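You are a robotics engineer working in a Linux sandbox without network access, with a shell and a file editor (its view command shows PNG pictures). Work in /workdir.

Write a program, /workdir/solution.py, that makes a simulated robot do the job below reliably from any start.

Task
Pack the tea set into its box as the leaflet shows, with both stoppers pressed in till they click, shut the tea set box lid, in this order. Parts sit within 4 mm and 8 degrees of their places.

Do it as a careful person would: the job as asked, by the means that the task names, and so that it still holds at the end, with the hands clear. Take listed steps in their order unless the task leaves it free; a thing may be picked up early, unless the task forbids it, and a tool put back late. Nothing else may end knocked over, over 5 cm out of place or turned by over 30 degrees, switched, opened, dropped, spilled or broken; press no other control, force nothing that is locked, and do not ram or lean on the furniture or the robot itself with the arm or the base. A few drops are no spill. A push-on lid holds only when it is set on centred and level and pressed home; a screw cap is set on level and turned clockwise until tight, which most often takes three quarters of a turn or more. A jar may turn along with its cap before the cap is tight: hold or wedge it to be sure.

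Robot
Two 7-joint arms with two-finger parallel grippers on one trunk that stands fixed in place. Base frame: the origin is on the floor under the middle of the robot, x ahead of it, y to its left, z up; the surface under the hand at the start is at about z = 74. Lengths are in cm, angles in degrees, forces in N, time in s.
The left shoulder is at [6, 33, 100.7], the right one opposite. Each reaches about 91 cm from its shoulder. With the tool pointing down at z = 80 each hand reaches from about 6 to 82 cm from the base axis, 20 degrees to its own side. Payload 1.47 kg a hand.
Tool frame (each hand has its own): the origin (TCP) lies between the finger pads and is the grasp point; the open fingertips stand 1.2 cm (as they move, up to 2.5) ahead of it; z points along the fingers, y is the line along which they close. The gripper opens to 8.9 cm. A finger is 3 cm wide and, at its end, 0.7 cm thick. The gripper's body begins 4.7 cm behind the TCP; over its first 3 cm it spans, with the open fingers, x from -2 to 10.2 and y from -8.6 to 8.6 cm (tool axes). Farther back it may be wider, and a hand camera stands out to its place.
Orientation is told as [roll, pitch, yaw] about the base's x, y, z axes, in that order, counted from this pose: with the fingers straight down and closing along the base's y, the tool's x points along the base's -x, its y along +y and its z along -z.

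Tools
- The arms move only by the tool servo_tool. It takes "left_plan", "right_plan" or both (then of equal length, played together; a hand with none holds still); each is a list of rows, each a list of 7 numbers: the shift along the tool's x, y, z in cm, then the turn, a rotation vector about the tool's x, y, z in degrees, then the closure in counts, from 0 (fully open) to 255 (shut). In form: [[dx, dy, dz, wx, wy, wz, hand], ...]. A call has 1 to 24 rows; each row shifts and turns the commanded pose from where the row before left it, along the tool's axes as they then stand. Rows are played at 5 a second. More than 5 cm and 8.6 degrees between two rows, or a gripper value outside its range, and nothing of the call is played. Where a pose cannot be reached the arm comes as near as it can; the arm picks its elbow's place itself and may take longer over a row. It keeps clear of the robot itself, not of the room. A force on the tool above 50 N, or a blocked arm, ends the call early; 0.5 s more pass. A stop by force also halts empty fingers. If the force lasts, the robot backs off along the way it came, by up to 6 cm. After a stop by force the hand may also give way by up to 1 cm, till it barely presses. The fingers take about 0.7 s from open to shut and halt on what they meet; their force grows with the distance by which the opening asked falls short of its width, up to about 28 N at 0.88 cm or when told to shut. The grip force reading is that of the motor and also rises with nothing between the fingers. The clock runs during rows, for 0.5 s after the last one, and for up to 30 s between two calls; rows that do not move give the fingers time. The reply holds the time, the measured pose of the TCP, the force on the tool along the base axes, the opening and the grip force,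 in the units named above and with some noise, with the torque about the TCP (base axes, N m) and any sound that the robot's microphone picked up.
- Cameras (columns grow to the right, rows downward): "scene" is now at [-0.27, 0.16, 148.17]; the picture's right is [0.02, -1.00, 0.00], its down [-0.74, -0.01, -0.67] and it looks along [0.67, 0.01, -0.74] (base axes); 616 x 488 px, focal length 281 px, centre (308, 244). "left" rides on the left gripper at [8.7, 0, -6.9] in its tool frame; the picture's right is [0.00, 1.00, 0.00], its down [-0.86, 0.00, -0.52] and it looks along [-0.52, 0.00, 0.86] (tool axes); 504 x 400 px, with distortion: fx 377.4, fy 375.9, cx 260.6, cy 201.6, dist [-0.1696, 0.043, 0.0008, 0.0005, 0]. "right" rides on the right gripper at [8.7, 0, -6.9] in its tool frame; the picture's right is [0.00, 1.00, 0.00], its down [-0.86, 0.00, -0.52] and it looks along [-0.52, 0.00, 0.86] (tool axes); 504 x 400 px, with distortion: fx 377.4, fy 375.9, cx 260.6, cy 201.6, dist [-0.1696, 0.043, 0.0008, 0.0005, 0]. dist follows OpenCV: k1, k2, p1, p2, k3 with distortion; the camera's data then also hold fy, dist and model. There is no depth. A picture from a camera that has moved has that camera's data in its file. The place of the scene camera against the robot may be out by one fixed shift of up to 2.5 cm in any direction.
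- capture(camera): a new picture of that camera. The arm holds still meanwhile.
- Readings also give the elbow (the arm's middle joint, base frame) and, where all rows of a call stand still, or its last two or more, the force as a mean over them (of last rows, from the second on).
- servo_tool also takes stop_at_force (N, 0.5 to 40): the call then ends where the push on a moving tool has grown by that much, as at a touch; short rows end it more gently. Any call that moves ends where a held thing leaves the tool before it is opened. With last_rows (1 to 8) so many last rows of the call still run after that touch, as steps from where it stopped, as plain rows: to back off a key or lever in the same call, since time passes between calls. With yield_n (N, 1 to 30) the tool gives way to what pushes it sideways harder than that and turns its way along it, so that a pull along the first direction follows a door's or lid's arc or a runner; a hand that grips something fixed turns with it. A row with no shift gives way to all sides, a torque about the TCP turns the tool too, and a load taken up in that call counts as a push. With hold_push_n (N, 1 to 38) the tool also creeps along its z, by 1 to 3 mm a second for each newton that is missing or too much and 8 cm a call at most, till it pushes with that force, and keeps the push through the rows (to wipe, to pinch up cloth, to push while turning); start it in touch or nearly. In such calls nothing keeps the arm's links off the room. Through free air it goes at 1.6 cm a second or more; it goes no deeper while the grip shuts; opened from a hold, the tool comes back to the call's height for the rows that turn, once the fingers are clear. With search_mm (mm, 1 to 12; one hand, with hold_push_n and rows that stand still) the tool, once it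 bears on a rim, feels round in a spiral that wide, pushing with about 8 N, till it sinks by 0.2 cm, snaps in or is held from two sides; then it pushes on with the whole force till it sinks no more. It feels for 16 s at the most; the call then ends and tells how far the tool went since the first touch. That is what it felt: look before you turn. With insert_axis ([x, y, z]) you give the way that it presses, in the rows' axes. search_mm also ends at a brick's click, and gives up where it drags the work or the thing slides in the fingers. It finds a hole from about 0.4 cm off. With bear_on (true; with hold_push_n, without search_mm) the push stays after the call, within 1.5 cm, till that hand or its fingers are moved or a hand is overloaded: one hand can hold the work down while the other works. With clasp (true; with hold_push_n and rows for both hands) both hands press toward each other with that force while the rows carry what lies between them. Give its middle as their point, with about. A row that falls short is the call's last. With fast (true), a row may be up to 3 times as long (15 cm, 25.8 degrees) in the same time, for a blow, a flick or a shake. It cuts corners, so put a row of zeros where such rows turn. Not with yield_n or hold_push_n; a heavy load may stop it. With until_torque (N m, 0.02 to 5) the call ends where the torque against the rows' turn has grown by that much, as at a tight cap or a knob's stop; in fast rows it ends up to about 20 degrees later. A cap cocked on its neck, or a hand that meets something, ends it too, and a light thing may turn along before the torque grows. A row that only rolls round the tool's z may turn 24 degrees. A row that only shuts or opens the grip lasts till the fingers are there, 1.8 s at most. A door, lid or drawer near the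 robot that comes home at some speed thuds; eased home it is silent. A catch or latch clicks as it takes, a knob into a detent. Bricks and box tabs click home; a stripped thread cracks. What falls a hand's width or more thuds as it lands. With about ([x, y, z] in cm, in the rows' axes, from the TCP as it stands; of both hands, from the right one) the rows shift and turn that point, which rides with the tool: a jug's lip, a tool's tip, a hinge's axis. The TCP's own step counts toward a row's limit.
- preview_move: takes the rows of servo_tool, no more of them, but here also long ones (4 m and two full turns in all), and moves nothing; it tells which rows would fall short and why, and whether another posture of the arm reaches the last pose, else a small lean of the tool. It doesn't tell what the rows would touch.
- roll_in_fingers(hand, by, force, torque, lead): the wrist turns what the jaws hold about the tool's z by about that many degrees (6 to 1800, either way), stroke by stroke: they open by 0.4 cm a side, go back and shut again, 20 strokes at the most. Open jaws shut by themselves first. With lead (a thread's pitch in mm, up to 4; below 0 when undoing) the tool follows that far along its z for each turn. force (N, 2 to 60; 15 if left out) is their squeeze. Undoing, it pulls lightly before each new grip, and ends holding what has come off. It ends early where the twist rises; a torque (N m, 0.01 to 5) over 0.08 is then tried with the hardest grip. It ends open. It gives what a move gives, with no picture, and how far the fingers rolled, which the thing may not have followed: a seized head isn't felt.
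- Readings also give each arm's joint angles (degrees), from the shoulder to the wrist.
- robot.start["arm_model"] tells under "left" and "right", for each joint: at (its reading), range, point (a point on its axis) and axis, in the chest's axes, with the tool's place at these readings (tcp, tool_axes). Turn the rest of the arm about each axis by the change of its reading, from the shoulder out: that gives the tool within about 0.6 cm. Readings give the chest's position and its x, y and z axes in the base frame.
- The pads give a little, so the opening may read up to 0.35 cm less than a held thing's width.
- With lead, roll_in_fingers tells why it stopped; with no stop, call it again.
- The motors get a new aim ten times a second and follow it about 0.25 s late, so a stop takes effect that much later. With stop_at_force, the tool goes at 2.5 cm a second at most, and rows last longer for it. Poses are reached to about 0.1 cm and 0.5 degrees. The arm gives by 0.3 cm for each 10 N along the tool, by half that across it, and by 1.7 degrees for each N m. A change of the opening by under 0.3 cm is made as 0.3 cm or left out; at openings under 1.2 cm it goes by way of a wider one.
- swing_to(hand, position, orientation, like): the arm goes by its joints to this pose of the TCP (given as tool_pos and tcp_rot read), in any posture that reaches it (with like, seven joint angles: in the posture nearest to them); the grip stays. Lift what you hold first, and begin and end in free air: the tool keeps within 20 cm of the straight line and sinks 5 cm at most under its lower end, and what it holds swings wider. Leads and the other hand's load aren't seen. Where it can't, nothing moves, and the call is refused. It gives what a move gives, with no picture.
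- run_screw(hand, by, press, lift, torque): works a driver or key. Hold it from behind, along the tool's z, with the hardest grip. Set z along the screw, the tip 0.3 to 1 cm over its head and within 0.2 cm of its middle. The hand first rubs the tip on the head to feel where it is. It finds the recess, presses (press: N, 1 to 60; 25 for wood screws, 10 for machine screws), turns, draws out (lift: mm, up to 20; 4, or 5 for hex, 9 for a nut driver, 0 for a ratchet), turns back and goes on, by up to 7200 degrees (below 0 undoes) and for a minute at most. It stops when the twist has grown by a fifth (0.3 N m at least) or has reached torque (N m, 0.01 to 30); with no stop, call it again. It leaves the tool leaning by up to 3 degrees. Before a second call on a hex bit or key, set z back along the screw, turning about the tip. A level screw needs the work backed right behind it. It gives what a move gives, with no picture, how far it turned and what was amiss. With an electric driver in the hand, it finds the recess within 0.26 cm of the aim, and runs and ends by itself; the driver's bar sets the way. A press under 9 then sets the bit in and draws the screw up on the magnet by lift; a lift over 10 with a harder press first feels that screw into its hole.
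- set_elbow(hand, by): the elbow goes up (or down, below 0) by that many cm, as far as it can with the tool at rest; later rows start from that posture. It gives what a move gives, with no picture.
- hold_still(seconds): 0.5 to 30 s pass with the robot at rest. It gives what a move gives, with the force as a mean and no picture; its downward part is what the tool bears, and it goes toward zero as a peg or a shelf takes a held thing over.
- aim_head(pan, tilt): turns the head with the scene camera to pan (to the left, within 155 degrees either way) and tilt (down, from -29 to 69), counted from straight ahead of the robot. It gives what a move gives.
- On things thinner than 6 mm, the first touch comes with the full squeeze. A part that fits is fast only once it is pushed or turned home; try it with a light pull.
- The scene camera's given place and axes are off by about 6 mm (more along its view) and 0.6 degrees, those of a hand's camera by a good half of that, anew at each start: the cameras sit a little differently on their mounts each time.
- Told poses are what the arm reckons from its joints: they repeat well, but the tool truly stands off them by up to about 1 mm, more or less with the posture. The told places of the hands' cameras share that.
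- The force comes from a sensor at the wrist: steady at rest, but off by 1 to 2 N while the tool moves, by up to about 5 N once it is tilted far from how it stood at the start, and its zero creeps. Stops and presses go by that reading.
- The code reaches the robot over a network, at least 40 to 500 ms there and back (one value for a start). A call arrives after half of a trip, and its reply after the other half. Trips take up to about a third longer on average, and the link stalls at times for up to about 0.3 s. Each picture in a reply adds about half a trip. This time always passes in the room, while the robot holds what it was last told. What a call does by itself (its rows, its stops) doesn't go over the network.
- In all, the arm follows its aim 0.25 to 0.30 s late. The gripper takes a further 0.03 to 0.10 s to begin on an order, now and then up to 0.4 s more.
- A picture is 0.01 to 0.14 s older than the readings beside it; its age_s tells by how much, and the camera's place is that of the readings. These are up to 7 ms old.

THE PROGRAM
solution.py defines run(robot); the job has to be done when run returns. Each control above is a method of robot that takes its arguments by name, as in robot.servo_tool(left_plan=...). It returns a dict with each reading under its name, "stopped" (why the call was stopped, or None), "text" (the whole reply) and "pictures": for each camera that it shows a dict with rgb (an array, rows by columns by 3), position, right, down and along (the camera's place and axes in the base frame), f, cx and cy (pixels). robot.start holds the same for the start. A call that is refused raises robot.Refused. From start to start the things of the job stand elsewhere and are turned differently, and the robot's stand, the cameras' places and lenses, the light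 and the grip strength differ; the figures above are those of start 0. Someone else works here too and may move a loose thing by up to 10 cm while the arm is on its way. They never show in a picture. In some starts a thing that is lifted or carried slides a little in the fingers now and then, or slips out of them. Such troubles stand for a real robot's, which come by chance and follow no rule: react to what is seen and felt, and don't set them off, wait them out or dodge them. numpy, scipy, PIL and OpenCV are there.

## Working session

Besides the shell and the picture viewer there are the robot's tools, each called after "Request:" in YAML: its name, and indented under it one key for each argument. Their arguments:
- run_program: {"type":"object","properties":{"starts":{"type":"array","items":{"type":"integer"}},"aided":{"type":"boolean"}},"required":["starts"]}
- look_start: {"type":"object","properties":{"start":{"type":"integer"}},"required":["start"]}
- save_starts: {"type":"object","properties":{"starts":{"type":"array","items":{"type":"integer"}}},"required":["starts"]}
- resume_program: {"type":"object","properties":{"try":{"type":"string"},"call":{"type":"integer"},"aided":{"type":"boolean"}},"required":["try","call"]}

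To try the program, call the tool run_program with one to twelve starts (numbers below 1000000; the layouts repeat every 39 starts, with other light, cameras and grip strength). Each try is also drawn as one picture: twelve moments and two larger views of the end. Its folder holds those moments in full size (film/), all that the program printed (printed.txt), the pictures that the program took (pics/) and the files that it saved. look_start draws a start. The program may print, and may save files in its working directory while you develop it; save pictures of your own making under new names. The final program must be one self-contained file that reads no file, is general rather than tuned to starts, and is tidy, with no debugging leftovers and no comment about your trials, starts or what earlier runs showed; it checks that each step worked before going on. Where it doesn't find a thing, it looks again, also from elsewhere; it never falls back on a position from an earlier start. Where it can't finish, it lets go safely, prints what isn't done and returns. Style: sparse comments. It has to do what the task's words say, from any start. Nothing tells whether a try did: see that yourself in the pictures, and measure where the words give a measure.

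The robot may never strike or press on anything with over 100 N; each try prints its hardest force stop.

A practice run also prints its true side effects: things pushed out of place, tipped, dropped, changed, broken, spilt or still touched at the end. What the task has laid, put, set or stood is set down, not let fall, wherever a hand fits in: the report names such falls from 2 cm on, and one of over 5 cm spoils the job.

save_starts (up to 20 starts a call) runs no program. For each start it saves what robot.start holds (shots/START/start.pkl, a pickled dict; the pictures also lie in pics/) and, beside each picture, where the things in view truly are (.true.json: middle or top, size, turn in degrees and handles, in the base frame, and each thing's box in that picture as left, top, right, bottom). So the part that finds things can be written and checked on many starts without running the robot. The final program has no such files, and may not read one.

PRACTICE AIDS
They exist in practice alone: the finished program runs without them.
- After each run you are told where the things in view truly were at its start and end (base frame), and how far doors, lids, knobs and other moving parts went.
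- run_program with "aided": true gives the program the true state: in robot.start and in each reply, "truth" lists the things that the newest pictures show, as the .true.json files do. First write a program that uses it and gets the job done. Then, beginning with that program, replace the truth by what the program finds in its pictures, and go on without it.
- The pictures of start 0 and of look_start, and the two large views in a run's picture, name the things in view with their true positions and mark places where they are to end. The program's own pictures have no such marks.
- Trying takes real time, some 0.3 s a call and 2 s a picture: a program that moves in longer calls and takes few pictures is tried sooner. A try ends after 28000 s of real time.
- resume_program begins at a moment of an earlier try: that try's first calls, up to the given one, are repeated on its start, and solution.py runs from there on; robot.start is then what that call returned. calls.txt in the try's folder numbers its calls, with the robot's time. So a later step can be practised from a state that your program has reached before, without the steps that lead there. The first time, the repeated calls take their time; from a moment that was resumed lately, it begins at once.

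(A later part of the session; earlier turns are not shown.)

Request:
run_program:
  starts: [145,146,148,149,150,151,152,153,155,141]
  aided: true

```text
start 145: the program ran to its end; ended at 670 s after 373 calls; force stops 0; side effects: none; picture: runs/050_start145/film.png
truly, at the start (base frame, cm): tea set box middle [45.9, -6.6, 75.8], turned -93.0 degrees; celadon pot middle [60.2, 23.6, 76.4], turned 110.0 degrees; celadon pot lid middle [49.2, 19.2, 75.4], turned 99.0 degrees; celadon pitcher middle [56.3, -34.0, 76.6], turned -176.0 degrees; celadon strainer middle [54.1, -43.5, 75.2], turned -98.0 degrees; small caddy middle [47.8, 32.0, 76.5], turned 163.0 degrees; small caddy middle [30.6, -51.8, 76.5], turned 70.0 degrees; celadon cup middle [29.1, 11.2, 75.5], turned 103.0 degrees; celadon cup middle [38.2, 30.8, 75.5], turned 87.0 degrees; celadon cup middle [29.6, 20.7, 75.5], turned 65.0 degrees; celadon cup middle [32.5, -39.8, 75.5], turned 117.0 degrees; celadon cup middle [39.7, -49.3, 75.5], turned -31.0 degrees; celadon cup middle [36.8, -31.1, 75.5], turned -24.0 degrees; clay tea pet middle [29.9, 31.3, 75.4], turned 114.0 degrees; clay lid rest middle [58.8, -51.4, 75.3], turned -93.0 degrees; bamboo scoop middle [64.9, -36.1, 74.7], turned -91.0 degrees
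truly, at the end (base frame, cm): tea set box middle [45.9, -6.6, 75.8], turned -92.0 degrees; celadon pot middle [52.1, -3.0, 77.2], turned -92.0 degrees; celadon pot lid middle [52.1, -3.7, 80.0], turned -89.0 degrees; small caddy middle [52.6, 6.9, 77.3], turned 161.0 degrees; celadon cup middle [39.2, 2.6, 77.4], turned 116.0 degrees; celadon cup middle [38.3, -20.9, 77.4], turned 84.0 degrees; celadon cup middle [38.5, -15.0, 77.4], turned 64.0 degrees; clay tea pet middle [45.6, 5.6, 77.6], turned 87.0 degrees; caddy stopper middle [52.6, 6.9, 80.1], turned 123.0 degrees; tea set box lid middle [45.9, -6.6, 81.1], turned to -0.0 degrees (shut 0.0, open 108.0); cup box middle [35.5, -64.5, 76.2], turned -87.0 degrees; tea brick middle [45.0, -64.5, 75.3], turned -87.0 degrees
truly, parts that move: tea set box lid turns from 0 (shut) to 108 (open) degrees: -0 at the start, -0 to -0 on the way, -0 at the end
[46] Setback: the white caddy is not where it was seen
[373] The tea set is packed and the lid is shut.
calls 373 pics 76 cpu 42

start 146: the program ran to its end; ended at 652 s after 357 calls; force stops 0; side effects: none; picture: runs/050_start146/film.png
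truly, at the start (base frame, cm): tea set box middle [50.0, -1.0, 75.8], turned -90.0 degrees; celadon pot middle [73.7, 30.4, 76.4], turned 27.0 degrees; celadon pot lid middle [69.4, 21.0, 75.4], turned -92.0 degrees; celadon pitcher middle [53.7, -26.4, 76.6], turned 78.0 degrees; celadon strainer middle [62.2, -29.5, 75.2], turned 101.0 degrees; small caddy middle [34.4, 12.3, 76.5], turned -9.0 degrees; small caddy middle [46.8, -40.8, 76.5], turned 178.0 degrees; celadon cup middle [57.6, 33.7, 75.5], turned 164.0 degrees; celadon cup middle [45.2, 35.5, 75.5], turned -124.0 degrees; celadon cup middle [37.8, 22.4, 75.5], turned 1.0 degrees; celadon cup middle [33.9, 0.2, 75.5], turned 86.0 degrees; celadon cup middle [42.8, -32.9, 75.5], turned 91.0 degrees; celadon cup middle [33.2, -23.2, 75.5], turned 64.0 degrees; clay tea pet middle [35.6, 35.7, 75.4], turned 147.0 degrees; clay lid rest middle [36.7, -42.9, 75.3], turned 101.0 degrees; bamboo scoop middle [58.1, -46.2, 74.7], turned -172.0 degrees
truly, at the end (base frame, cm): tea set box middle [50.0, -1.0, 75.8], turned -90.0 degrees; celadon pitcher middle [56.1, -7.1, 77.4], turned -89.0 degrees; small caddy middle [55.9, -14.6, 77.3], turned 178.0 degrees; celadon cup middle [43.0, 1.9, 77.4], turned -108.0 degrees; celadon cup middle [43.0, -3.9, 77.4], turned 116.0 degrees; celadon cup middle [42.9, -15.5, 77.4], turned 91.0 degrees; celadon cup middle [42.9, -9.8, 77.4], turned 79.0 degrees; clay lid rest middle [49.1, -13.0, 77.5], turned 101.0 degrees; bamboo scoop middle [48.8, -1.5, 77.5], turned -90.0 degrees; tea set box lid middle [50.0, -1.0, 81.1], turned to -0.0 degrees (shut 0.0, open 108.0); cup box middle [40.5, -59.5, 76.2], turned -87.0 degrees; tea brick middle [50.0, -59.5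, 75.3], turned -87.0 degrees
truly, parts that move: tea set box lid turns from 0 (shut) to 108 (open) degrees: -0 at the start, -0 to -0 on the way, -0 at the end
[357] The tea set is packed and the lid is shut.
calls 357 pics 71 cpu 40

start 148: the program ran to its end; ended at 830 s after 515 calls; force stops 0; side effects: none; picture: runs/050_start148/film.png
truly, at the start (base frame, cm): tea set box middle [60.9, 14.5, 75.8], turned -6.0 degrees; celadon pot middle [66.2, 48.4, 76.4], turned 133.0 degrees; celadon pitcher middle [33.8, -5.6, 76.6], turned 0.0 degrees; celadon strainer middle [54.8, -15.0, 75.2], turned -15.0 degrees; small caddy middle [40.5, 37.5, 76.5], turned 166.0 degrees; small caddy middle [51.8, -26.4, 76.5], turned -74.0 degrees; celadon cup middle [33.8, 12.1, 75.5], turned 24.0 degrees; celadon cup middle [34.5, 22.6, 75.5], turned 100.0 degrees; celadon cup middle [30.7, 38.6, 75.5], turned 154.0 degrees; celadon cup middle [41.8, -33.6, 75.5], turned 101.0 degrees; celadon cup middle [37.9, -18.8, 75.5], turned -5.0 degrees; celadon cup middle [44.8, -9.5, 75.5], turned -20.0 degrees; clay tea pet middle [51.7, 48.7, 75.4], turned 80.0 degrees; clay lid rest middle [34.0, -30.0, 75.3], turned -113.0 degrees; bamboo scoop middle [66.9, -10.8, 74.7], turned -102.0 degrees; caddy stopper middle [64.9, -26.8, 75.1], turned -134.0 degrees
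truly, at the end (base frame, cm): tea set box middle [61.1, 14.6, 75.8], turned -7.0 degrees; celadon pot middle [58.1, 20.9, 77.2], turned -7.0 degrees; celadon pot lid middle [58.9, 20.8, 80.0], turned -5.0 degrees; celadon pitcher middle [67.8, 19.8, 77.4], turned -6.0 degrees; celadon strainer middle [68.0, 19.7, 80.2], turned -8.0 degrees; small caddy middle [48.2, 22.1, 77.3], turned -50.0 degrees; small caddy middle [75.5, 18.9, 77.3], turned -75.0 degrees; celadon cup middle [63.2, 7.1, 77.4], turned 16.0 degrees; celadon cup middle [51.5, 8.5, 77.4], turned 108.0 degrees; celadon cup middle [57.4, 7.8, 77.4], turned 161.0 degrees; celadon cup middle [74.9, 5.9, 77.4], turned 154.0 degrees; celadon cup middle [69.0, 6.5, 77.4], turned -13.0 degrees; celadon cup middle [45.8, 9.2, 77.4], turned -13.0 degrees; clay tea pet middle [49.1, 15.0, 77.6], turned 84.0 degrees; clay lid rest middle [72.9, 12.3, 77.5], turned -60.0 degrees; bamboo scoop middle [61.4, 13.3, 77.5], turned 174.0 degrees
truly, parts that move: tea set box lid turns from 0 (shut) to 108 (open) degrees: 108 at the start, 18.5 to 108 on the way, 108 at the end
[64] Setback: the white caddy is not where it was seen
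[344] Setback: no grip for the scoop
[514] The tea set is packed and the lid is shut.
calls 514 pics 103 cpu 72

start 149: the program ran to its end; ended at 787 s after 476 calls; force stops 0; side effects: none; picture: runs/050_start149/film.png
truly, at the start (base frame, cm): tea set box middle [55.0, 9.0, 75.8], turned -90.0 degrees; celadon pot middle [61.9, 41.3, 76.4], turned -69.0 degrees; celadon pitcher middle [73.8, -10.8, 76.6], turned 75.0 degrees; celadon strainer middle [73.3, -23.1, 75.2], turned 70.0 degrees; small caddy middle [38.9, 48.1, 76.5], turned -34.0 degrees; small caddy middle [42.5, -15.0, 76.5], turned -31.0 degrees; celadon cup middle [79.6, 39.1, 75.5], turned -129.0 degrees; celadon cup middle [52.1, 42.6, 75.5], turned 103.0 degrees; celadon cup middle [37.8, 22.1, 75.5], turned -37.0 degrees; celadon cup middle [35.9, -33.5, 75.5], turned 115.0 degrees; celadon cup middle [63.5, -17.3, 75.5], turned -167.0 degrees; celadon cup middle [56.8, -31.8, 75.5], turned 41.0 degrees; clay tea pet middle [40.2, 38.3, 75.4], turned 72.0 degrees; clay lid rest middle [45.7, -31.5, 75.3], turned -91.0 degrees; bamboo scoop middle [69.3, -31.0, 74.7], turned 9.0 degrees; caddy stopper middle [50.0, 35.5, 75.1], turned -98.0 degrees
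truly, at the end (base frame, cm): tea set box middle [55.0, 9.0, 75.8], turned -90.0 degrees; celadon pot middle [60.9, 12.9, 77.2], turned -90.0 degrees; celadon pot lid middle [60.9, 12.2, 80.0], turned -89.0 degrees; celadon pitcher middle [61.0, 3.0, 77.4], turned -90.0 degrees; celadon strainer middle [61.1, 2.9, 80.2], turned 85.0 degrees; small caddy middle [60.9, 22.8, 77.3], turned -35.0 degrees; small caddy middle [61.2, -4.5, 77.3], turned -31.0 degrees; celadon cup middle [47.9, 17.8, 77.4], turned 119.0 degrees; celadon cup middle [48.0, 0.2, 77.4], turned 115.0 degrees; celadon cup middle [48.0, 11.9, 77.4], turned -93.0 degrees; celadon cup middle [48.0, 6.0, 77.4], turned 42.0 degrees; clay tea pet middle [54.1, 21.1, 77.6], turned 92.0 degrees; bamboo scoop middle [53.8, 8.5, 77.5], turned 90.0 degrees; caddy stopper middle [60.9, 22.8, 80.1], turned -98.0 degrees; caddy stopper middle [61.2, -4.5, 80.1], turned -166.0 degrees; tea set box lid middle [55.0, 9.0, 81.1], turned to -0.0 degrees (shut 0.0, open 108.0)
truly, parts that move: tea set box lid turns from 0 (shut) to 108 (open) degrees: -0 at the start, -0 to -0 on the way, -0 at the end
[151] Setback: the left hand did not arrive: stopped (left hand): the held thing left the tool; the commanded pose is now the measured one
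[476] The tea set is packed and the lid is shut.
calls 476 pics 85 cpu 67

start 150: the program ran to its end; ended at 955 s after 559 calls; force stops 0; side effects: none; picture: runs/050_start150/film.png
truly, at the start (base frame, cm): tea set box middle [63.2, -2.1, 75.8], turned -95.0 degrees; celadon pot middle [79.6, 27.5, 76.4], turned -106.0 degrees; celadon pot lid middle [55.4, 21.9, 75.4], turned 14.0 degrees; celadon pitcher middle [47.5, -40.0, 76.6], turned -131.0 degrees; small caddy middle [70.1, 32.3, 76.5], turned -7.0 degrees; small caddy middle [64.8, -34.2, 76.5], turned 126.0 degrees; celadon cup middle [44.9, 27.7, 75.5], turned -71.0 degrees; celadon cup middle [56.2, 32.6, 75.5], turned -46.0 degrees; celadon cup middle [41.5, 15.4, 75.5], turned -148.0 degrees; celadon cup middle [62.9, -43.3, 75.5], turned 22.0 degrees; celadon cup middle [44.7, -21.9, 75.5], turned -15.0 degrees; celadon cup middle [52.0, -49.4, 75.5], turned 154.0 degrees; clay tea pet middle [62.9, 24.6, 75.4], turned 120.0 degrees; clay lid rest middle [64.9, -55.1, 75.3], turned 86.0 degrees; bamboo scoop middle [75.1, -50.8, 74.7], turned -143.0 degrees; caddy stopper middle [45.5, -5.1, 75.1], turned 151.0 degrees
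truly, at the end (base frame, cm): tea set box middle [63.3, -2.2, 75.8], turned -95.0 degrees; celadon pot middle [69.4, 1.2, 77.2], turned -92.0 degrees; celadon pot lid middle [69.4, 0.4, 80.0], turned -95.0 degrees; small caddy middle [70.6, 10.9, 77.3], turned -41.0 degrees; celadon cup middle [57.5, 13.1, 77.4], turned -77.0 degrees; celadon cup middle [56.4, 1.3, 77.4], turned -35.0 degrees; celadon cup middle [56.9, 7.2, 77.4], turned 177.0 degrees; clay tea pet middle [63.6, 9.8, 77.6], turned 84.0 degrees; bamboo scoop middle [61.9, -2.6, 77.5], turned -94.0 degrees; caddy stopper middle [70.6, 10.9, 80.1], turned 130.0 degrees; tea set box lid middle [63.3, -2.1, 81.1], turned to -0.0 degrees (shut 0.0, open 108.0)
truly, parts that move: tea set box lid turns from 0 (shut) to 108 (open) degrees: -0 at the start, -0 to -0 on the way, -0 at the end
[391] Setback: the scoop does not sit well
[559] The tea set is packed and the lid is shut.
calls 559 pics 114 cpu 68

start 151: the program ran to its end; ended at 857 s after 541 calls; force stops 0; side effects: none; picture: runs/050_start151/film.png
truly, at the start (base frame, cm): tea set box middle [50.7, 14.1, 75.8], turned -90.0 degrees; celadon pot middle [67.1, 47.3, 76.4], turned 100.0 degrees; celadon pot lid middle [54.3, 38.7, 75.4], turned -106.0 degrees; celadon pitcher middle [62.6, -31.4, 76.6], turned -29.0 degrees; celadon strainer middle [37.9, -32.3, 75.2], turned -98.0 degrees; small caddy middle [38.3, 52.5, 76.5], turned -161.0 degrees; small caddy middle [70.9, -14.3, 76.5], turned -86.0 degrees; celadon cup middle [45.2, 38.4, 75.5], turned -162.0 degrees; celadon cup middle [33.8, 10.9, 75.5], turned -57.0 degrees; celadon cup middle [42.7, -10.4, 75.5], turned -146.0 degrees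; celadon cup middle [59.2, -20.0, 75.5], turned 52.0 degrees; celadon cup middle [33.6, 1.9, 75.5], turned -166.0 degrees; clay tea pet middle [53.0, 54.4, 75.4], turned -99.0 degrees; clay lid rest middle [34.9, -23.7, 75.3], turned -150.0 degrees; bamboo scoop middle [48.3, -32.6, 74.7], turned -75.0 degrees; caddy stopper middle [61.6, -11.4, 75.1], turned 10.0 degrees
truly, at the end (base frame, cm): tea set box middle [50.8, 14.0, 75.8], turned -91.0 degrees; celadon pot middle [56.9, 17.7, 77.2], turned -90.0 degrees; celadon pot lid middle [56.9, 16.9, 80.0], turned -91.0 degrees; celadon pitcher middle [56.8, 7.8, 77.4], turned -90.0 degrees; celadon strainer middle [56.8, 7.8, 80.2], turned -98.0 degrees; small caddy middle [57.1, 27.6, 77.3], turned -163.0 degrees; small caddy middle [56.6, 0.1, 77.3], turned -57.0 degrees; celadon cup middle [43.8, 22.8, 77.4], turned 17.0 degrees; celadon cup middle [43.8, 11.2, 77.4], turned 74.0 degrees; celadon cup middle [43.8, 17.1, 77.4], turned -134.0 degrees; celadon cup middle [43.6, 5.2, 77.4], turned -166.0 degrees; bamboo scoop middle [49.3, 13.6, 77.5], turned -91.0 degrees; caddy stopper middle [57.1, 27.6, 80.1], turned -113.0 degrees; caddy stopper middle [56.6, 0.1, 80.1], turned 9.0 degrees; tea set box lid middle [50.8, 14.0, 81.1], turned to -0.0 degrees (shut 0.0, open 108.0); cup box middle [40.5, -44.5, 76.2], turned -87.0 degrees
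truly, parts that move: tea set box lid turns from 0 (shut) to 108 (open) degrees: -0 at the start, -0 to -0 on the way, -0 at the end
[150] Setback: the pitcher does not go into its place
[164] Setback: lifting the pitcher was stopped: stopped in row 5 (right hand): the held thing left the tool; the commanded pose is now the measured one
[541] The tea set is packed and the lid is shut.
calls 541 pics 109 cpu 74

start 152: the program ran to its end; ended at 670 s after 421 calls; force stops 0; side effects: none; picture: runs/050_start152/film.png
truly, at the start (base frame, cm): tea set box middle [50.3, 13.2, 75.8], turned -92.0 degrees; celadon pot middle [75.9, 31.3, 76.4], turned -138.0 degrees; celadon pot lid middle [50.4, 48.6, 75.4], turned 1.0 degrees; celadon pitcher middle [61.7, -11.2, 76.6], turned -80.0 degrees; celadon strainer middle [61.3, -22.5, 75.2], turned 84.0 degrees; small caddy middle [64.7, 42.9, 76.5], turned 125.0 degrees; small caddy middle [51.1, -21.7, 76.5], turned -19.0 degrees; celadon cup middle [33.6, 18.6, 75.5], turned 14.0 degrees; celadon cup middle [45.0, 38.8, 75.5], turned -134.0 degrees; celadon cup middle [33.1, 35.9, 75.5], turned -71.0 degrees; celadon cup middle [58.7, -34.1, 75.5], turned -125.0 degrees; celadon cup middle [46.4, -32.2, 75.5], turned -22.0 degrees; celadon cup middle [35.3, -16.3, 75.5], turned 48.0 degrees; clay tea pet middle [43.4, 46.4, 75.4], turned -8.0 degrees; clay lid rest middle [44.4, -16.5, 75.3], turned -179.0 degrees; bamboo scoop middle [71.4, -10.3, 74.7], turned -100.0 degrees
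truly, at the end (base frame, cm): tea set box middle [50.3, 13.2, 75.8], turned -92.0 degrees; celadon pot middle [56.3, 16.6, 77.2], turned -93.0 degrees; celadon pot lid middle [56.3, 15.9, 80.0], turned -93.0 degrees; celadon pitcher middle [56.1, 6.8, 77.4], turned -93.0 degrees; celadon strainer middle [56.1, 6.8, 80.2], turned 97.0 degrees; small caddy middle [57.0, 26.7, 77.3], turned 125.0 degrees; small caddy middle [55.9, -0.8, 77.3], turned -21.0 degrees; celadon cup middle [43.1, 10.6, 77.4], turned 13.0 degrees; celadon cup middle [43.6, 22.2, 77.4], turned 0.0 degrees; celadon cup middle [42.9, 4.6, 77.4], turned -10.0 degrees; celadon cup middle [43.4, 16.3, 77.4], turned 60.0 degrees; bamboo scoop middle [49.0, 12.7, 77.5], turned -92.0 degrees; caddy stopper middle [57.0, 26.7, 80.1], turned 54.0 degrees; caddy stopper middle [55.9, -0.8, 80.1], turned 59.0 degrees; tea set box lid middle [50.3, 13.2, 81.1], turned to -0.0 degrees (shut 0.0, open 108.0); cup box middle [40.5, -44.5, 76.2], turned -87.0 degrees
truly, parts that move: tea set box lid turns from 0 (shut) to 108 (open) degrees: -0 at the start, -0 to -0 on the way, -0 at the end
[421] The tea set is packed and the lid is shut.
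calls 421 pics 78 cpu 54

start 153: the program ran to its end; ended at 621 s after 388 calls; force stops 0; side effects: none; picture: runs/050_start153/film.png
truly, at the start (base frame, cm): tea set box middle [60.0, 14.0, 75.8], turned -90.0 degrees; celadon pot middle [66.9, 42.0, 76.4], turned -113.0 degrees; celadon pot lid middle [84.8, 33.4, 75.4], turned -131.0 degrees; celadon pitcher middle [70.0, -32.2, 76.6], turned 79.0 degrees; celadon strainer middle [73.1, -10.9, 75.2], turned 176.0 degrees; small caddy middle [61.8, 53.7, 76.5], turned -74.0 degrees; small caddy middle [65.9, -19.8, 76.5], turned 108.0 degrees; celadon cup middle [50.5, 52.4, 75.5], turned 96.0 degrees; celadon cup middle [40.9, 27.1, 75.5], turned -136.0 degrees; celadon cup middle [55.3, 42.0, 75.5], turned -93.0 degrees; celadon cup middle [54.8, -33.9, 75.5], turned -74.0 degrees; celadon cup middle [43.6, -31.5, 75.5], turned 135.0 degrees; celadon cup middle [41.0, 9.6, 75.5], turned 128.0 degrees; clay tea pet middle [44.1, 50.9, 75.4], turned -3.0 degrees; clay lid rest middle [57.9, -26.3, 75.3], turned -80.0 degrees; bamboo scoop middle [51.6, -14.9, 74.7], turned -118.0 degrees
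truly, at the end (base frame, cm): tea set box middle [60.0, 14.0, 75.8], turned -90.0 degrees; celadon pot middle [66.1, 17.7, 77.2], turned -90.0 degrees; celadon pot lid middle [66.0, 16.9, 80.0], turned -90.0 degrees; celadon pitcher middle [66.1, 7.9, 77.4], turned -89.0 degrees; celadon strainer middle [65.8, 7.8, 80.2], turned 147.0 degrees; small caddy middle [66.0, 27.5, 77.3], turned -101.0 degrees; small caddy middle [66.1, 0.3, 77.3], turned 104.0 degrees; celadon cup middle [53.1, 11.2, 77.4], turned 96.0 degrees; celadon cup middle [52.9, 16.8, 77.4], turned -76.0 degrees; celadon cup middle [52.8, 5.2, 77.4], turned 135.0 degrees; celadon cup middle [52.9, 22.8, 77.4], turned -157.0 degrees; bamboo scoop middle [58.8, 13.5, 77.5], turned -91.0 degrees; caddy stopper middle [66.0, 27.5, 80.1], turned 115.0 degrees; caddy stopper middle [66.1, 0.3, 80.1], turned -19.0 degrees; tea set box lid middle [60.0, 14.0, 81.1], turned to -0.0 degrees (shut 0.0, open 108.0); cup box middle [50.5, -44.5, 76.2], turned -87.0 degrees
truly, parts that move: tea set box lid turns from 0 (shut) to 108 (open) degrees: -0 at the start, -0 to -0 on the way, -0 at the end
[95] Setback: the pitcher does not sit well
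[388] The tea set is packed and the lid is shut.
calls 388 pics 78 cpu 39

start 155: the program ran to its end; ended at 609 s after 386 calls; force stops 0; side effects: none; picture: runs/050_start155/film.png
truly, at the start (base frame, cm): tea set box middle [58.8, -8.5, 75.8], turned -89.0 degrees; celadon pot middle [68.4, 30.4, 76.4], turned -36.0 degrees; celadon pot lid middle [75.2, 12.1, 75.4], turned 118.0 degrees; celadon pitcher middle [42.5, -43.4, 76.6], turned -142.0 degrees; celadon strainer middle [73.4, -43.5, 75.2], turned 7.0 degrees; small caddy middle [57.7, 29.8, 76.5], turned 93.0 degrees; small caddy middle [50.3, -34.2, 76.5], turned 87.0 degrees; celadon cup middle [51.6, 15.8, 75.5], turned 14.0 degrees; celadon cup middle [72.2, 19.4, 75.5], turned 168.0 degrees; celadon cup middle [39.7, -0.1, 75.5], turned -66.0 degrees; celadon cup middle [60.7, -37.0, 75.5], turned 134.0 degrees; celadon cup middle [40.1, -12.8, 75.5], turned 60.0 degrees; celadon cup middle [66.9, -53.6, 75.5], turned 102.0 degrees; clay tea pet middle [41.4, 31.7, 75.4], turned 90.0 degrees; clay lid rest middle [57.1, -50.0, 75.3], turned -107.0 degrees; bamboo scoop middle [74.2, -31.7, 74.7], turned -93.0 degrees
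truly, at the end (base frame, cm): tea set box middle [64.3, 13.7, 75.8], turned -97.0 degrees; celadon pot middle [70.6, 16.4, 77.2], turned -96.0 degrees; celadon pot lid middle [70.4, 15.5, 80.0], turned -98.0 degrees; celadon pitcher middle [69.4, 6.9, 77.4], turned -92.0 degrees; celadon strainer middle [69.5, 6.8, 80.2], turned 3.0 degrees; small caddy middle [71.7, 26.6, 77.3], turned 56.0 degrees; small caddy middle [68.6, -0.7, 77.3], turned 76.0 degrees; celadon cup middle [55.0, 35.6, 75.5], turned 92.0 degrees; celadon cup middle [74.2, 33.4, 75.5], turned -125.0 degrees; celadon cup middle [39.7, -0.1, 75.5], turned -66.0 degrees; celadon cup middle [60.7, -37.0, 75.5], turned 134.0 degrees; celadon cup middle [40.1, -12.8, 75.5], turned 60.0 degrees; celadon cup middle [59.0, 29.0, 77.4], turned 111.0 degrees; clay tea pet middle [64.6, 25.8, 77.6], turned -7.0 degrees; clay lid rest middle [62.0, 1.8, 77.5], turned -114.0 degrees; bamboo scoop middle [62.9, 13.4, 77.5], turned -97.0 degrees
truly, parts that move: tea set box lid turns from 0 (shut) to 108 (open) degrees: -0 at the start, -0 to 108 on the way, 108 at the end
[43] Setback: the white caddy is not where it was seen
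[279] Setback: the box is not where it was
[385] Setback: the cup cannot be reached
[385] Setback: the cup cannot be reached
[385] Setback: the cup cannot be reached
[385] Setback: the cup cannot be reached
[385] Setback: the cup cannot be reached
[385] Setback: the cup cannot be reached
[385] Setback: the cup cannot be reached
[385] Setback: the cup cannot be reached
aborted
calls 386 pics 78 cpu 77

start 141: the program ran to its end; ended at 566 s after 366 calls; force stops 0; side effects: none; picture: runs/050_start141/film.png
truly, at the start (base frame, cm): tea set box middle [62.7, 1.0, 75.8], turned -85.0 degrees; celadon pot middle [61.3, 31.9, 76.4], turned -39.0 degrees; celadon pot lid middle [41.8, 6.2, 75.4], turned 20.0 degrees; celadon pitcher middle [27.0, -11.7, 76.6], turned -51.0 degrees; celadon strainer middle [59.3, -27.3, 75.2], turned -121.0 degrees; small caddy middle [48.5, 33.5, 76.5], turned -21.0 degrees; small caddy middle [35.7, -30.8, 76.5], turned 80.0 degrees; celadon cup middle [37.4, 25.1, 75.5], turned 90.0 degrees; celadon cup middle [26.6, 25.4, 75.5], turned 81.0 degrees; celadon cup middle [26.1, 34.2, 75.5], turned -108.0 degrees; celadon cup middle [37.7, -19.0, 75.5], turned 162.0 degrees; celadon cup middle [25.3, -33.3, 75.5], turned 101.0 degrees; celadon cup middle [33.4, 1.1, 75.5], turned -112.0 degrees; clay tea pet middle [43.3, 13.6, 75.4], turned 96.0 degrees; clay lid rest middle [24.5, -1.6, 75.3], turned -79.0 degrees; bamboo scoop middle [55.8, -44.8, 74.7], turned -38.0 degrees
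truly, at the end (base frame, cm): tea set box middle [62.7, 1.0, 75.8], turned -85.0 degrees; celadon pot middle [68.3, 5.1, 77.2], turned -85.0 degrees; celadon pot lid middle [68.4, 4.4, 80.0], turned -85.0 degrees; celadon pitcher middle [69.2, -4.5, 77.4], turned -85.0 degrees; celadon strainer middle [69.3, -4.4, 80.2], turned -101.0 degrees; small caddy middle [67.5, 15.0, 77.3], turned -46.0 degrees; small caddy middle [69.9, -12.1, 77.3], turned 115.0 degrees; bamboo scoop middle [61.4, 0.4, 77.5], turned -85.0 degrees; caddy stopper middle [67.5, 15.0, 80.1], turned -151.0 degrees; caddy stopper middle [69.9, -12.1, 80.1], turned -41.0 degrees; tea set box lid middle [62.6, 1.0, 81.1], turned to -0.0 degrees (shut 0.0, open 108.0); cup box middle [30.5, -59.5, 76.2], turned -87.0 degrees; tea brick middle [40.0, -59.5, 75.3], turned -87.0 degrees; sample tin middle [49.5, -59.5, 76.2], turned -90.0 degrees
truly, parts that move: tea set box lid turns from 0 (shut) to 108 (open) degrees: -0 at the start, -0 to -0 on the way, -0 at the end
[173] Setback: the fingers missed the pot lid
[366] The tea set is packed and the lid is shut.
calls 366 pics 75 cpu 39
```

```bash
cd /workdir/dev; ./py sumrun.py 050 | cut -c1-330; ./py fin.py 050;  sh tr.sh 050_start155 262 284 200
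```

```text
141(24) 366 calls: 173! fingers missed the pot lid
145(28) 373 calls: 46! white caddy is not where it was seen
146(29) 357 calls: 
148(31) 514 calls: 64! white caddy is not where it was seen | 344! Setback: no grip for the scoop | 488 sit cup True [0.18, 0.31, 0.01] y0 t0
149(32) 476 calls: 151 LEFT TOOL | 151! left hand did not arrive: stopped (left hand): the hel | 151 LEFT TOOL
150(33) 559 calls: 127 sit pot True [-0.18, -0.23, 0.07] y4 t0 | 391 sit scoop False [0.11, 0.05, -0.07] y0 t0 | 391! scoop does not sit well | 403 rim scoop | 407 rim scoop | 412 rim scoop
151(34) 541 calls: 128 rim pitcher | 133 rim pitcher | 138 rim pitcher | 143 rim pitcher | 148 rim pitcher | 150! pitcher does not go into its place | 164 LEFT TOOL | 164! Setback: lifting the pitcher was stopped: stopped in row 5 (right h | 164 LEFT TOOL | 514 sit cup True [0.2, 0.26, 0.06] y0 t1
152(35) 421 calls: 
153(36) 388 calls: 95 sit pitcher False [-0.11, 0.01, -0.03] y-7 t0 | 95! pitcher does not sit well
155(38) 385 calls: 43! white caddy is not where it was seen | 264 thud | 279! box is not where it was | 385! cup cannot be reached | 385! cup cannot be reached | 385! cup cannot be reached | 385! cup cannot be reached | 385! cup cannot be reached | 385! cup cannot be reached | 385! cup cannot be reached | 385! cup cannot be reac
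050_start141 75 unseen ['white stopper'] worst 0.19 
050_start145 76 unseen ['white stopper'] worst 0.26 
050_start146 71 unseen [] worst 0.19 
050_start148 103 unseen ['black stopper'] worst 0.19 
050_start149 85 unseen [] worst 0.26 
050_start150 114 unseen [] worst 0.29 
050_start151 109 unseen [] worst 0.30 
050_start152 78 unseen [] worst 0.18 
050_start153 78 unseen [] worst 0.24 
050_start155 78 unseen ['white stopper', 'cup', 'cup', 'cup', 'cup', 'cup'] worst 0.52 pitcher@77 [ 0.05 -0.14 -0.02] y5 t0 | pot@77 [ 0.33 -0.06  0.02] y1 t0 | pot lid@77 [ 0.49 -0.15  0.06] y-1 t0
262 402 r <genexpr>>stage>take>grip 1 [74.43 -32.8 77.08] [0.2 47.7 -92.6] F [1.2 0.6 0.6] o 2.99 22.6 
263 404 r <genexpr>>stage>take>line 6 [74.47 -32.85 81.24] [-0.2 48.1 -92.8] F [1.1 0.5 0.] o 2.99 21.9 
264 406 r carry>go>swing 0 [61.12 -35.82 82.25] [-0.1 48. -84.3] F [1.1 0.4 0.1] o 2.99 22.0 heard: thud 
265 408 r carry>go>swing 0 [48.06 -41.75 81.08] [0. 48. -88.4] F [1.1 0.8 -0.4] o 2.99 21.7 
266 410 r <genexpr>>stage>set_down>line 4 [48.09 -41.72 78.64] [0. 48. -88.4] F [1. 0.4 -0.1] o 2.99 21.6 
267 411 r <genexpr>>stage>set_down>line 8 [48.1 -41.79 78.04] [0. 48.2 -88.3] F [1.1 0.4 -0.2] o 2.99 21.9 STOP row 5 (right hand): the force on the tool changed by as much as was asked; the 
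268 412 r release>let_go>grip 1 [48.11 -41.8 78.05] [0. 48.2 -88.3] F [1. 0.4 -0.1] o 4.21 0.0 
269 414 r release>let_go>line 5 [48.07 -41.77 82.09] [0. 48.2 -88.3] F [1. 0.5 -0.2] o 4.21 0.1 
270 PIC 53 right set_down>look>look
 ## note missing | extra 
271 416 r travel>go>swing 0 [48.17 -41.26 81.34] [-0.3 12. -88.6] F [0.2 -0.2 0.2] o 4.21 0.0 
272 PIC 54 right reach_for>look>look
 judge [('scoop', 0.99, 1.0, [0.02, 0.11])]
 ## reach_for ('scoop', ([48.16, -40.78, 74.]), 92, 'right', ([48.18, -41.17, 77.38, 91.68, 12.]), ([57.58, -9.47, 80.19, 91.43, 12.]), (0.0), ('true', [-0.02, 0.06, -0.05], 'yaw', 0, 'tilt', 0, 'box'
273 417 r take>align>line 2 [48.13 -41.18 80.35] [0.1 11.9 -88.4] F [0.2 -0.2 0.4] o 4.21 0.0 
274 419 r pack>take>line 7 [48.19 -41.18 77.38] [0.1 11.9 -88.4] F [-0.1 -0.1 0.4] o 4.21 0.2 
275 420 r pack>take>grip 1 [48.18 -41.18 77.38] [0.1 12. -88.4] F [0.1 -0.1 0.6] o 2.99 23.6 
276 422 r pack>take>line 6 [48.2 -41.16 81.43] [0.1 11.9 -88.5] F [0.2 -0.2 0.] o 2.99 23.7 
277 423 r carry>go>swing 0 [56.27 -22.95 84.4] [-0.2 11.9 -90.5] F [-0.8 -3.8 -0.4] o 2.99 23.8 
278 424 r carry>go>swing 0 [57.7 -9.71 84.17] [0.1 12.4 -88.6] F [-0.5 -4.7 0.4] o 2.99 23.5 
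279 PIC 55 right sight_load>look>look
 sight_load scoop agree 0.91 d [-0.45 0. 0.] rot [-0. 0.33 0.]
 <genexpr> scoop agree 0.77 d [-0.02 0.01 -0.] rot [-0. 0.13 -0.18]
 <genexpr> scoop agree 0.97 d [-0.01 0. -0.] rot [-0. 0.01 -0.17]
 settle box agree 0.06 d [-0.15 0.03 -0.01] rot [0. 0. 0.04]
 settle box agree 0.08 d [-0.13 0.15 0.] rot [0. 0. 0.01]
 settle box agree 0.07 d [-0.11 0.08 -0.] rot [0. 0. 0.04]
!! Setback: the box is not where it was
280 426 r recover>go>swing 0 [49.92 -32.29 83.57] [-0.1 12.5 -87.2] F [0.1 -0.2 0.1] o 2.99 23.8 
281 428 r recover>go>swing 0 [48.26 -41.08 81.37] [-0.2 11.9 -88.4] F [0.3 -0.5 0.3] o 2.99 23.9 
282 430 r recover>set_down>line 4 [48.15 -41.14 78.89] [-0.2 12. -88.4] F [0.2 -0.3 0.2] o 2.99 23.0 
283 432 r recover>set_down>line 8 [48.21 -41.22 77.51] [-0.2 12. -88.4] F [0.2 -0.4 0.6] o 2.99 23.6 STOP row 8 (right hand): the force on the tool changed by as much as was asked; the 
284 433 r release>let_go>grip 1 [48.21 -41.22 77.51] [-0.2 12. -88.4] F [0.1 -0.4 0.4] o 4.21 0.1 
```

View /workdir/runs/050_start155/film.png

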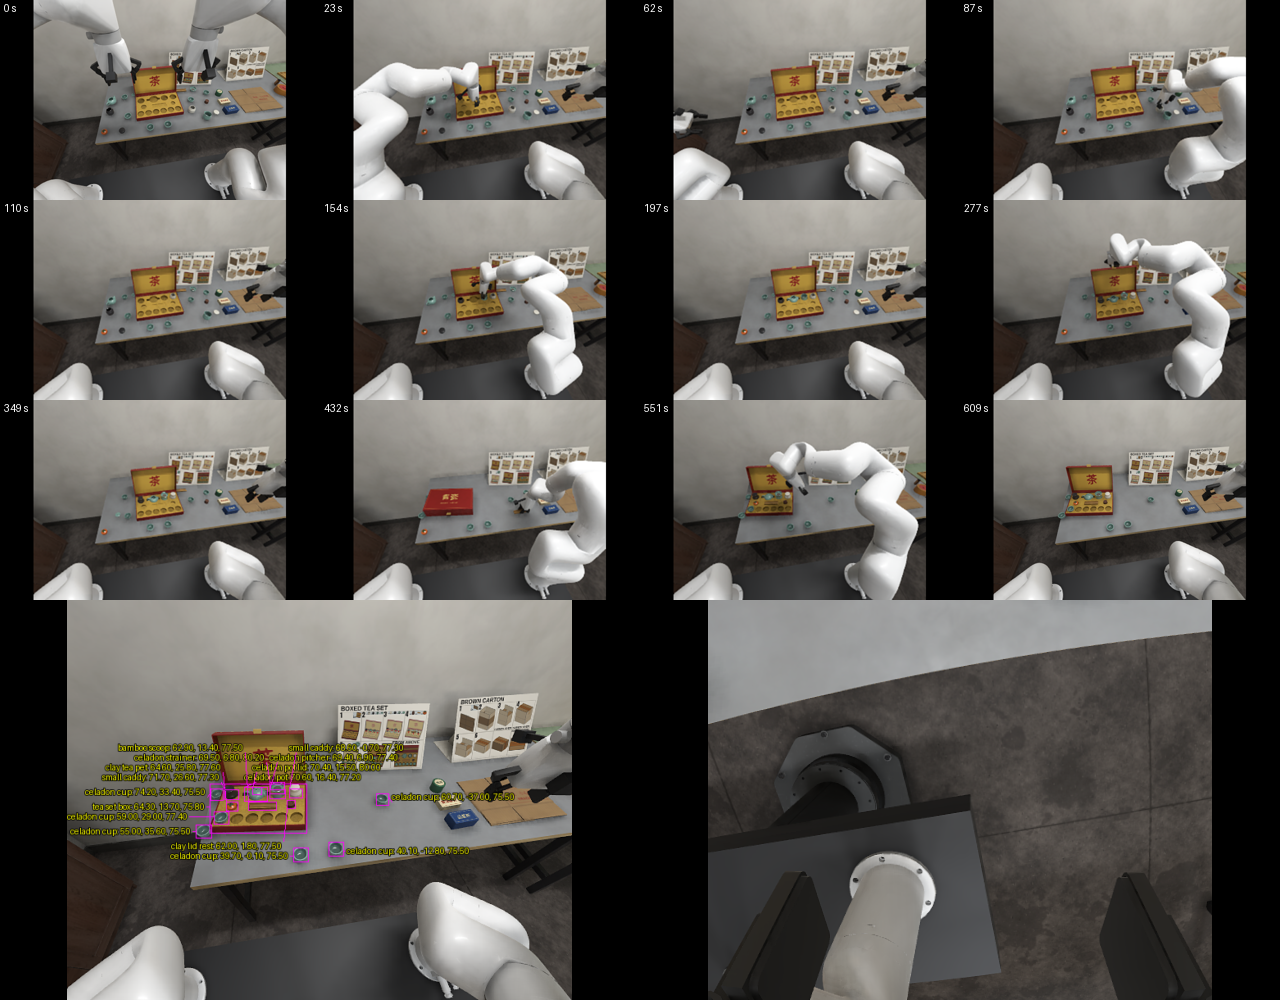

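```bash
cd /workdir/dev; grep -n "" ../runs/050_start155/trace.txt | awk -F: '$2 ~ /^(24[6-9]|25[0-9]|26[0-5]) /' | cut -d: -f2- | sed 's/  */ /g; s/<genexpr>>//' | cut -c1-210; sed -n 1,230p ../src/b_arm.py
```

```text
246 381 r fill>pack>take>grip 1 [ 57.01 -50.02 77.93] [ 0.2 -0.1 165. ] F [ 0. -0.4 0.5] o 3.07 22.1 J [-18 28 0 112 0 40 -3] M [0.05 0.04 0. ] 
247 383 r fill>pack>take>line 5 [ 56.97 -50. 81.94] [ 0.2 -0.1 165. ] F [ 0. -0.4 0. ] o 3.07 21.8 J [-18 24 0 112 0 45 -3] M [0.05 0.03 0. ] 
248 384 r pack>carry>go>swing 0 [ 58.08 -20.56 84.11] [ -0.2 0.2 167. ] F [-0.1 -0.4 0.2] o 3.07 22.4 J [ 13 21 0 112 0 47 26] M [0.06 0.01 0. ] 
249 PIC 50 right put>sight_load>look>look
250 386 r pack>put>align>line 4 [ 58.06 -20.67 81.81] [ -0.1 -0.4 167. ] F [ 0. -0.4 0. ] o 3.07 21.8 J [ 13 23 1 112 0 45 26] M [0.06 0.02 0. ] 
251 388 r pack>put>feel_down>line 7 [ 58.05 -20.65 80.31] [ -0.1 -0.4 167. ] F [0.4 0. 0.2] o 3.07 21.9 J [ 13 25 1 112 0 43 26] M [0.02 0.01 0.01] 
252 389 r pack>put>press_home>line 3 [ 58.07 -20.67 80.14] [ -0.1 -0.4 167. ] F [ 0.3 -0.3 0.6] o 3.07 22.0 J [ 13 25 1 112 0 43 26] M [0.05 0.03 0.01] stopped in row 3 (right hand): the force on the tool chang
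253 390 r put>release>let_go>grip 1 [ 58.07 -20.67 80.13] [ -0.1 -0.4 167. ] F [ 0. -0.4 0.5] o 4.32 0.0 J [ 13 25 1 112 0 43 26] M [0.06 0.02 0. ] 
254 392 r put>release>let_go>line 5 [ 58.05 -20.67 84.1 ] [ -0.1 -0.4 167. ] F [-0.1 -0.5 0.4] o 4.32 0.1 J [ 13 21 1 111 0 48 26] M [0.06 0. 0. ] 
255 PIC 51 right pack>sits_well>look>look
256 393 r reach_for>travel>go>grip 1 [ 58.05 -20.67 84.1 ] [ -0.1 -0.4 167. ] F [ 0.1 -0.3 0.3] o 4.32 0.1 J [ 13 21 1 111 0 48 26] M [0.03 0.03 0. ] 
257 396 r reach_for>travel>go>swing 0 [ 57.55 -36.79 84.67] [ -0.2 -0.2 -142.6] F [ 0. -0.5 0.4] o 4.32 0.0 J [ -7 18 3 115 -1 47 -41] M [0.07 0.01 0. ] 
258 398 r reach_for>travel>go>swing 0 [ 73.91 -32.54 81.18] [ 0.3 47.7 -92.5] F [ 1. 0.2 -0.3] o 4.32 0.1 J [ -14 62 0 56 48 79 -118] M [-0.02 0.12 0.11] 
259 PIC 52 right stage>reach_for>look>look
260 399 r stage>take>align>line 3 [ 74.37 -32.81 80.13] [ 0.2 47.7 -92.6] F [1.1 0.5 0. ] o 4.32 0.0 J [ -14 65 0 52 48 80 -118] M [-0.06 0.13 0.13] 
261 401 r stage>take>line 8 [ 74.42 -32.79 77.06] [ 0.1 47.7 -92.6] F [0.9 0.4 0.2] o 4.32 0.1 J [ -14 69 0 51 47 78 -119] M [-0.08 0.11 0.1 ] 
262 402 r stage>take>grip 1 [ 74.43 -32.8 77.08] [ 0.2 47.7 -92.6] F [1.2 0.6 0.6] o 2.99 22.6 J [ -14 69 0 51 47 78 -119] M [-0.12 0.15 0.13] 
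263 404 r stage>take>line 6 [ 74.47 -32.85 81.24] [ -0.2 48.1 -92.8] F [1.1 0.5 0. ] o 2.99 21.9 J [ -15 65 1 51 47 81 -117] M [-0.08 0.14 0.12] 
264 406 r stage>carry>go>swing 0 [ 61.12 -35.82 82.25] [ -0.1 48. -84.3] F [1.1 0.4 0.1] o 2.99 22.0 J [ -19 42 0 89 43 79 -135] M [-0.08 0.12 0.13] heard: thud 
265 408 r stage>carry>go>swing 0 [ 48.06 -41.75 81.08] [ 0. 48. -88.4] F [ 1.1 0.8 -0.4] o 2.99 21.7 J [ -31 26 0 116 41 73 -147] M [-0.06 0.14 0.13] 


# ---------------------------------------------------------------- the arms

CAMERA = np.array([[0, -0.856, -0.517, 8.7], [1, 0, 0, 0], [0, -0.517, 0.856, -6.9], [0, 0, 0, 1]])


def tip_ahead(opening):
    return float(np.interp(opening, [0, 1.88, 3.68, 5.4, 7.2, OPEN], [2.45, 2.52, 2.45, 2.21, 1.8, 1.21]))


def finger_balls(opening):
    """Balls (x, y, z, radius) that fill both fingers, in the tool frame."""
    y, tip = opening / 2, tip_ahead(opening)
    elbow = np.array([np.interp(opening, [0, 3.7, OPEN], [4.0, 5.6, 7.4]), tip - 7.6])
    knuckle = np.array([y + 1.2, tip - 4.7])
    balls = [(x, y + 0.35, tip - h, 0.38) for x in (-1.25, 0, 1.25) for h in (0.35, 1.3, 2.4, 3.6)]
    balls += [(x, y + 0.85, tip - h, 0.42) for x in (-0.5, 0.5) for h in (1.25, 2.2, 3.2)]
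    balls += [(x, *knuckle, 1.0) for x in (-0.6, 0.6)]
    balls += [(0, *(knuckle + elbow) / 2, 1.5), (0, *elbow, 1.7)]
    return np.r_[balls, np.multiply(balls, [1, -1, 1, 1])]


BODY_BALLS = np.array([(0.2, y, -7.2, 3.1) for y in (-2.6, 0, 2.6)] +
                      [(0, y, z, 4.0) for y in (-1.4, 1.4) for z in (-10.5, -13.5)] +
                      [(0, 0, z, 4.9) for z in (-17, -21, -25)] +
                      [(-4.6, 0, -9.3, 2.4), (-4.6, 0, -11.2, 2.4), (9.2, 0, -8.5, 2.5), (6.3, 0, -10.5, 1.6)])


class Chain:
    """Kinematics of one arm, solved for the posture with the elbow up."""

    def __init__(self, start, side):
        model = start['arm_model'][side]
        chest = frame(start['chest position'])
        chest[:3, :3] = np.transpose(start['chest axes'])
        self.rest, self.range = np.radians(model['at']), np.radians(model['range'])
        self.points = apply(chest, model['point'])
        self.axes = np.array(model['axis']) @ chest[:3, :3].T
        self.axes /= norm(self.axes)[:, None]
        self.cross = np.array([np.cross(np.eye(3), a) for a in self.axes])
        self.tcp = apply(chest, model['tcp'])
        self.tool = Rotation.from_matrix(chest[:3, :3] @ np.transpose(model['tool_axes'])).as_matrix()
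        self.shoulder = self.points[0]

    def forward(self, q):
        turn = (q - self.rest)[..., None, None]
        steps = np.eye(3) + np.sin(turn) * self.cross + (1 - np.cos(turn)) * (self.cross @ self.cross)
        R, t = np.tile(np.eye(3), (len(q), 1, 1)), np.zeros((len(q), 3))
        points, axes = np.empty((2, len(q), 7, 3))
        for i in range(7):
            points[:, i], axes[:, i] = R @ self.points[i] + t, R @ self.axes[i]
            R = R @ steps[:, i]
            t = points[:, i] - R @ self.points[i]
        return R @ self.tcp + t, R @ self.tool, points, axes

    def azimuth(self, states):
        wrist = backed_off(states, 24.7)[..., :3] - self.shoulder
        return np.degrees(np.arctan2(wrist[..., 1], np.maximum(wrist[..., 0], 3)))

    def unwound(self, states):
        """The same states, with the heading that the last joint can reach without a full turn."""
        states, azimuth = np.array(states, float), self.azimuth(states)
        states[..., 3] = azimuth + wrap(states[..., 3] - azimuth)
        return states

    def guess(self, states, T):
        upper, fore, offset = 29.77, 35.12, 7.6
        azimuth = self.azimuth(states)
        wrist = T[:, :3, 3] - 24.7 * T[:, :3, 2] - self.shoulder
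        lean = np.arctan2(T[:, 0, 2] * cos(azimuth) + T[:, 1, 2] * sin(azimuth), -T[:, 2, 2])
        out, up = norm(wrist[:, :2]) - offset * np.cos(lean), wrist[:, 2] - offset * np.sin(lean)
        d = np.clip(np.hypot(out, up), 14, 64)
        q = np.zeros((len(T), 7))
        q[:, 0] = np.radians(azimuth) * self.axes[0, 2]
        q[:, 1] = np.arctan2(out, up) - np.arccos((upper**2 + d**2 - fore**2) / (2 * upper * d)) - 0.177
        q[:, 3] = np.pi + 0.4 - np.arccos((upper**2 + fore**2 - d**2) / (2 * upper * fore))
        q[:, 5] = np.pi - lean - q[:, 1] - q[:, 3]
        q[:, 6] = np.radians(azimuth - states[:, 3]) * np.sign(self.axes[6] @ self.tool[:, 2])
        return q

    def solve(self, states):
        """Joint angles for the states, and whether each is well within the arm's range."""
        T = tool_frame(states)
        q = self.guess(states, T)
        for _ in range(10):
            tcp, R, points, axes = self.forward(q)
            error = np.c_[(T[:, :3, 3] - tcp) / 30,
                          Rotation.from_matrix(T[:, :3, :3] @ R.transpose(0, 2, 1)).as_rotvec()]
            if np.abs(error).max() < 1e-3:
                break
            J = np.concatenate([np.cross(axes, tcp[:, None] - points) / 30, axes], 2)
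            J[:, 2] = 0
            step = np.linalg.solve(J @ J.transpose(0, 2, 1) + 5e-4 * np.eye(7), J @ error[..., None])[..., 0]
            q += step * np.minimum(1, 0.5 / (np.abs(step).max(1, keepdims=True) + 1e-9))
        inside = (q > self.range[:, 0] + 0.12) & (q < self.range[:, 1] - 0.12)
        return q, (norm(error) < 0.005) & inside.all(1) & (q[:, 3] > 0.62) & (q[:, 5] > 0.2)

    def balls(self, q):
        """Balls along the upper arm, forearm and wrist."""
        points = self.forward(q)[2]
        share = np.linspace(0, 1, 8)[:, None]
        centres = np.concatenate([points[:, None, 1] + share[3:] * (points[:, None, 3] - points[:, None, 1]),
                                  points[:, None, 3] + share[1:] * (points[:, None, 5] - points[:, None, 3])], 1)
        return centres, np.full(centres.shape[1], 6.5)

    def sweep(self, a, b):
        """Joint angles and tool poses on a swing from one (joints, pose) to another."""
        count = 2 + int(norm((b[0] - a[0]) * [70, 70, 50, 55, 30, 30, 14]) / 1.5)
        share = np.linspace(0, 1, count)[:, None]
        q = a[0] + share * (b[0] - a[0])
        tcp, R = self.forward(q)[:2]
        poses = np.tile(np.eye(4), (count, 1, 1))
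        poses[:, :3, :3] = R
        poses[:, :3, 3] = tcp + (1 - share) * (a[1][:3, 3] - tcp[0]) + share * (b[1][:3, 3] - tcp[-1])
        return q, poses


class Arm:
    def __init__(self, robot, side):
        self.robot, self.side, self.reading = robot, side, robot.start
        self.chain = Chain(robot.start, side)
        self.home = np.array([28, 48 * SIDES[side], 112, 10 * SIDES[side], 10.0])
        self.aimed, self.opening, self.load, self.trail = self.pose, OPEN, None, []
        self.sounds, self.bumped = '', None
        self.eye, self.balance, self.wide_view = np.zeros(6), np.zeros(2), None

    def read(self, name):
        return np.array(self.reading[f'{self.side}_{name}'], float)

    @property
    def pose(self):
        T = frame(self.read('tool_pos'))
        T[:3, :3] = Rotation.from_euler('xyz', self.read('tcp_rot'), degrees=True).as_matrix() @ DOWN
        return T

    @property
    def state(self):
        T = self.pose
        return self.chain.unwound([*T[:3, 3], bearing(T[:2, 1]) + 90, np.degrees(np.arctan2(T[2, 0], -T[2, 2]))])

    @property
    def posture(self):
        return np.radians(self.read('joint angles')), self.pose

    def wrench(self, about):
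        """The force on the tool, and its torque about a point in N cm."""
        force = self.read('wrist_force')
        return np.array([force, 100 * self.read('moment') + np.cross(self.pose[:3, 3] - about, force)])

    def posture_at(self, state):
        return self.chain.solve(state[None])[0][0], tool_frame(state)

    def balls(self, posture):
        """The room that the arm takes up."""
        links, radii = self.chain.balls(posture[0][None])
        hand = np.r_[BODY_BALLS, [(0, y, -2, 4) for y in (-2.5, 2.5)]]
        return np.r_[np.c_[links[0], radii + 1.5], np.c_[apply(posture[1], hand[:, :3]), hand[:, 3] + 1.5]]

    def swing(self, posture):
        """Move by the joints or, after a bump, gently in rows. Gives the reason if the move was stopped."""
        joints, T = posture
        self.trail.append(self.state)
        if not self.bumped:
            with suppress(self.robot.Refused):
                self.reading = self.robot.swing_to(
                    hand=self.side, position=T[:3, 3].tolist(), like=np.degrees(joints).tolist(),
                    orientation=Rotation.from_matrix(T[:3, :3] @ DOWN).as_euler('xyz', degrees=True).tolist())
                self.bumped = self.reading['stopped']
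                self.aimed = self.pose if self.bumped else T
                return self.bumped
        self.bumped = self.follow(np.r_[self.chain.sweep(self.posture, posture)[1][1:], [T]], stop_at_force=12)
        return self.bumped

    def play(self, rows, **options):
        closure = float(np.clip(255 * (1 - self.opening / OPEN), 0, 255))
        plan = [[*map(float, row), closure] for row in rows]
        self.reading = self.robot.servo_tool(**{f'{self.side}_plan': plan}, **options)
        self.sounds += ''.join(line for line in self.reading['text'].splitlines() if line.startswith('heard'))
        if self.reading['stopped']:
            self.aimed = self.pose
        return self.reading['stopped']

    def follow(self, poses, **options):
        """Move through the poses. Gives the reason if the move was stopped."""
        for first in range(0, len(poses), 23):
            rows = []
            for goal in poses[first:first + 23]:
                row = twist(inverse(self.aimed) @ goal)
                rows.append(row / max(1, norm(row[:3]) / 4.9, norm(row[3:]) / 8.5))
                self.aimed = self.aimed @ frame(rows[-1][:3], rows[-1][3:])
            if stopped := self.play(rows + [np.zeros(6)], **options):
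                return stopped
            if norm(twist(inverse(self.aimed) @ self.pose) * [1, 1, 1, 0.2, 0.2, 0.2]) > 0.6:
                self.aimed = self.pose
        return None

    def line(self, goal, step=1.0, **options):
        return self.follow(tool_frame(between(self.state, self.chain.unwound(goal), step, 4)), **options)

    def align(self, goal):
        """Come to rest exactly at the goal."""
        for _ in range(2):
            if stopped := self.line(goal):
                return stopped
            if norm(twist(inverse(self.aimed) @ self.pose) * [1, 1, 1, 0.1, 0.1, 0.1]) < 0.13:
                break
            self.play(np.zeros((1, 6)))
            self.aimed = self.pose
        return None

    def grip(self, opening):
        if abs(opening - self.opening) > 0.01:
            self.opening = opening
            self.play(np.zeros((1, 6)))

    def let_go(self):
        self.grip(min(self.opening + SQUEEZE + LEEWAY, OPEN))
        self.load = None
        self.line(shifted(self.state, UP * HOVER))

    def holds_load(self):
        return self.load is not None and self.read('opening') > self.opening + 0.3

    def look(self):
        view = View(self.robot.capture(camera=self.side)['pictures'][self.side], self.balance)
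        view.mount(self.eye)
        balls = finger_balls(float(self.read('opening')))
        view.cover_balls(apply(self.pose, balls[:, :3]), balls[:, 3] + 0.15)
        return view
```

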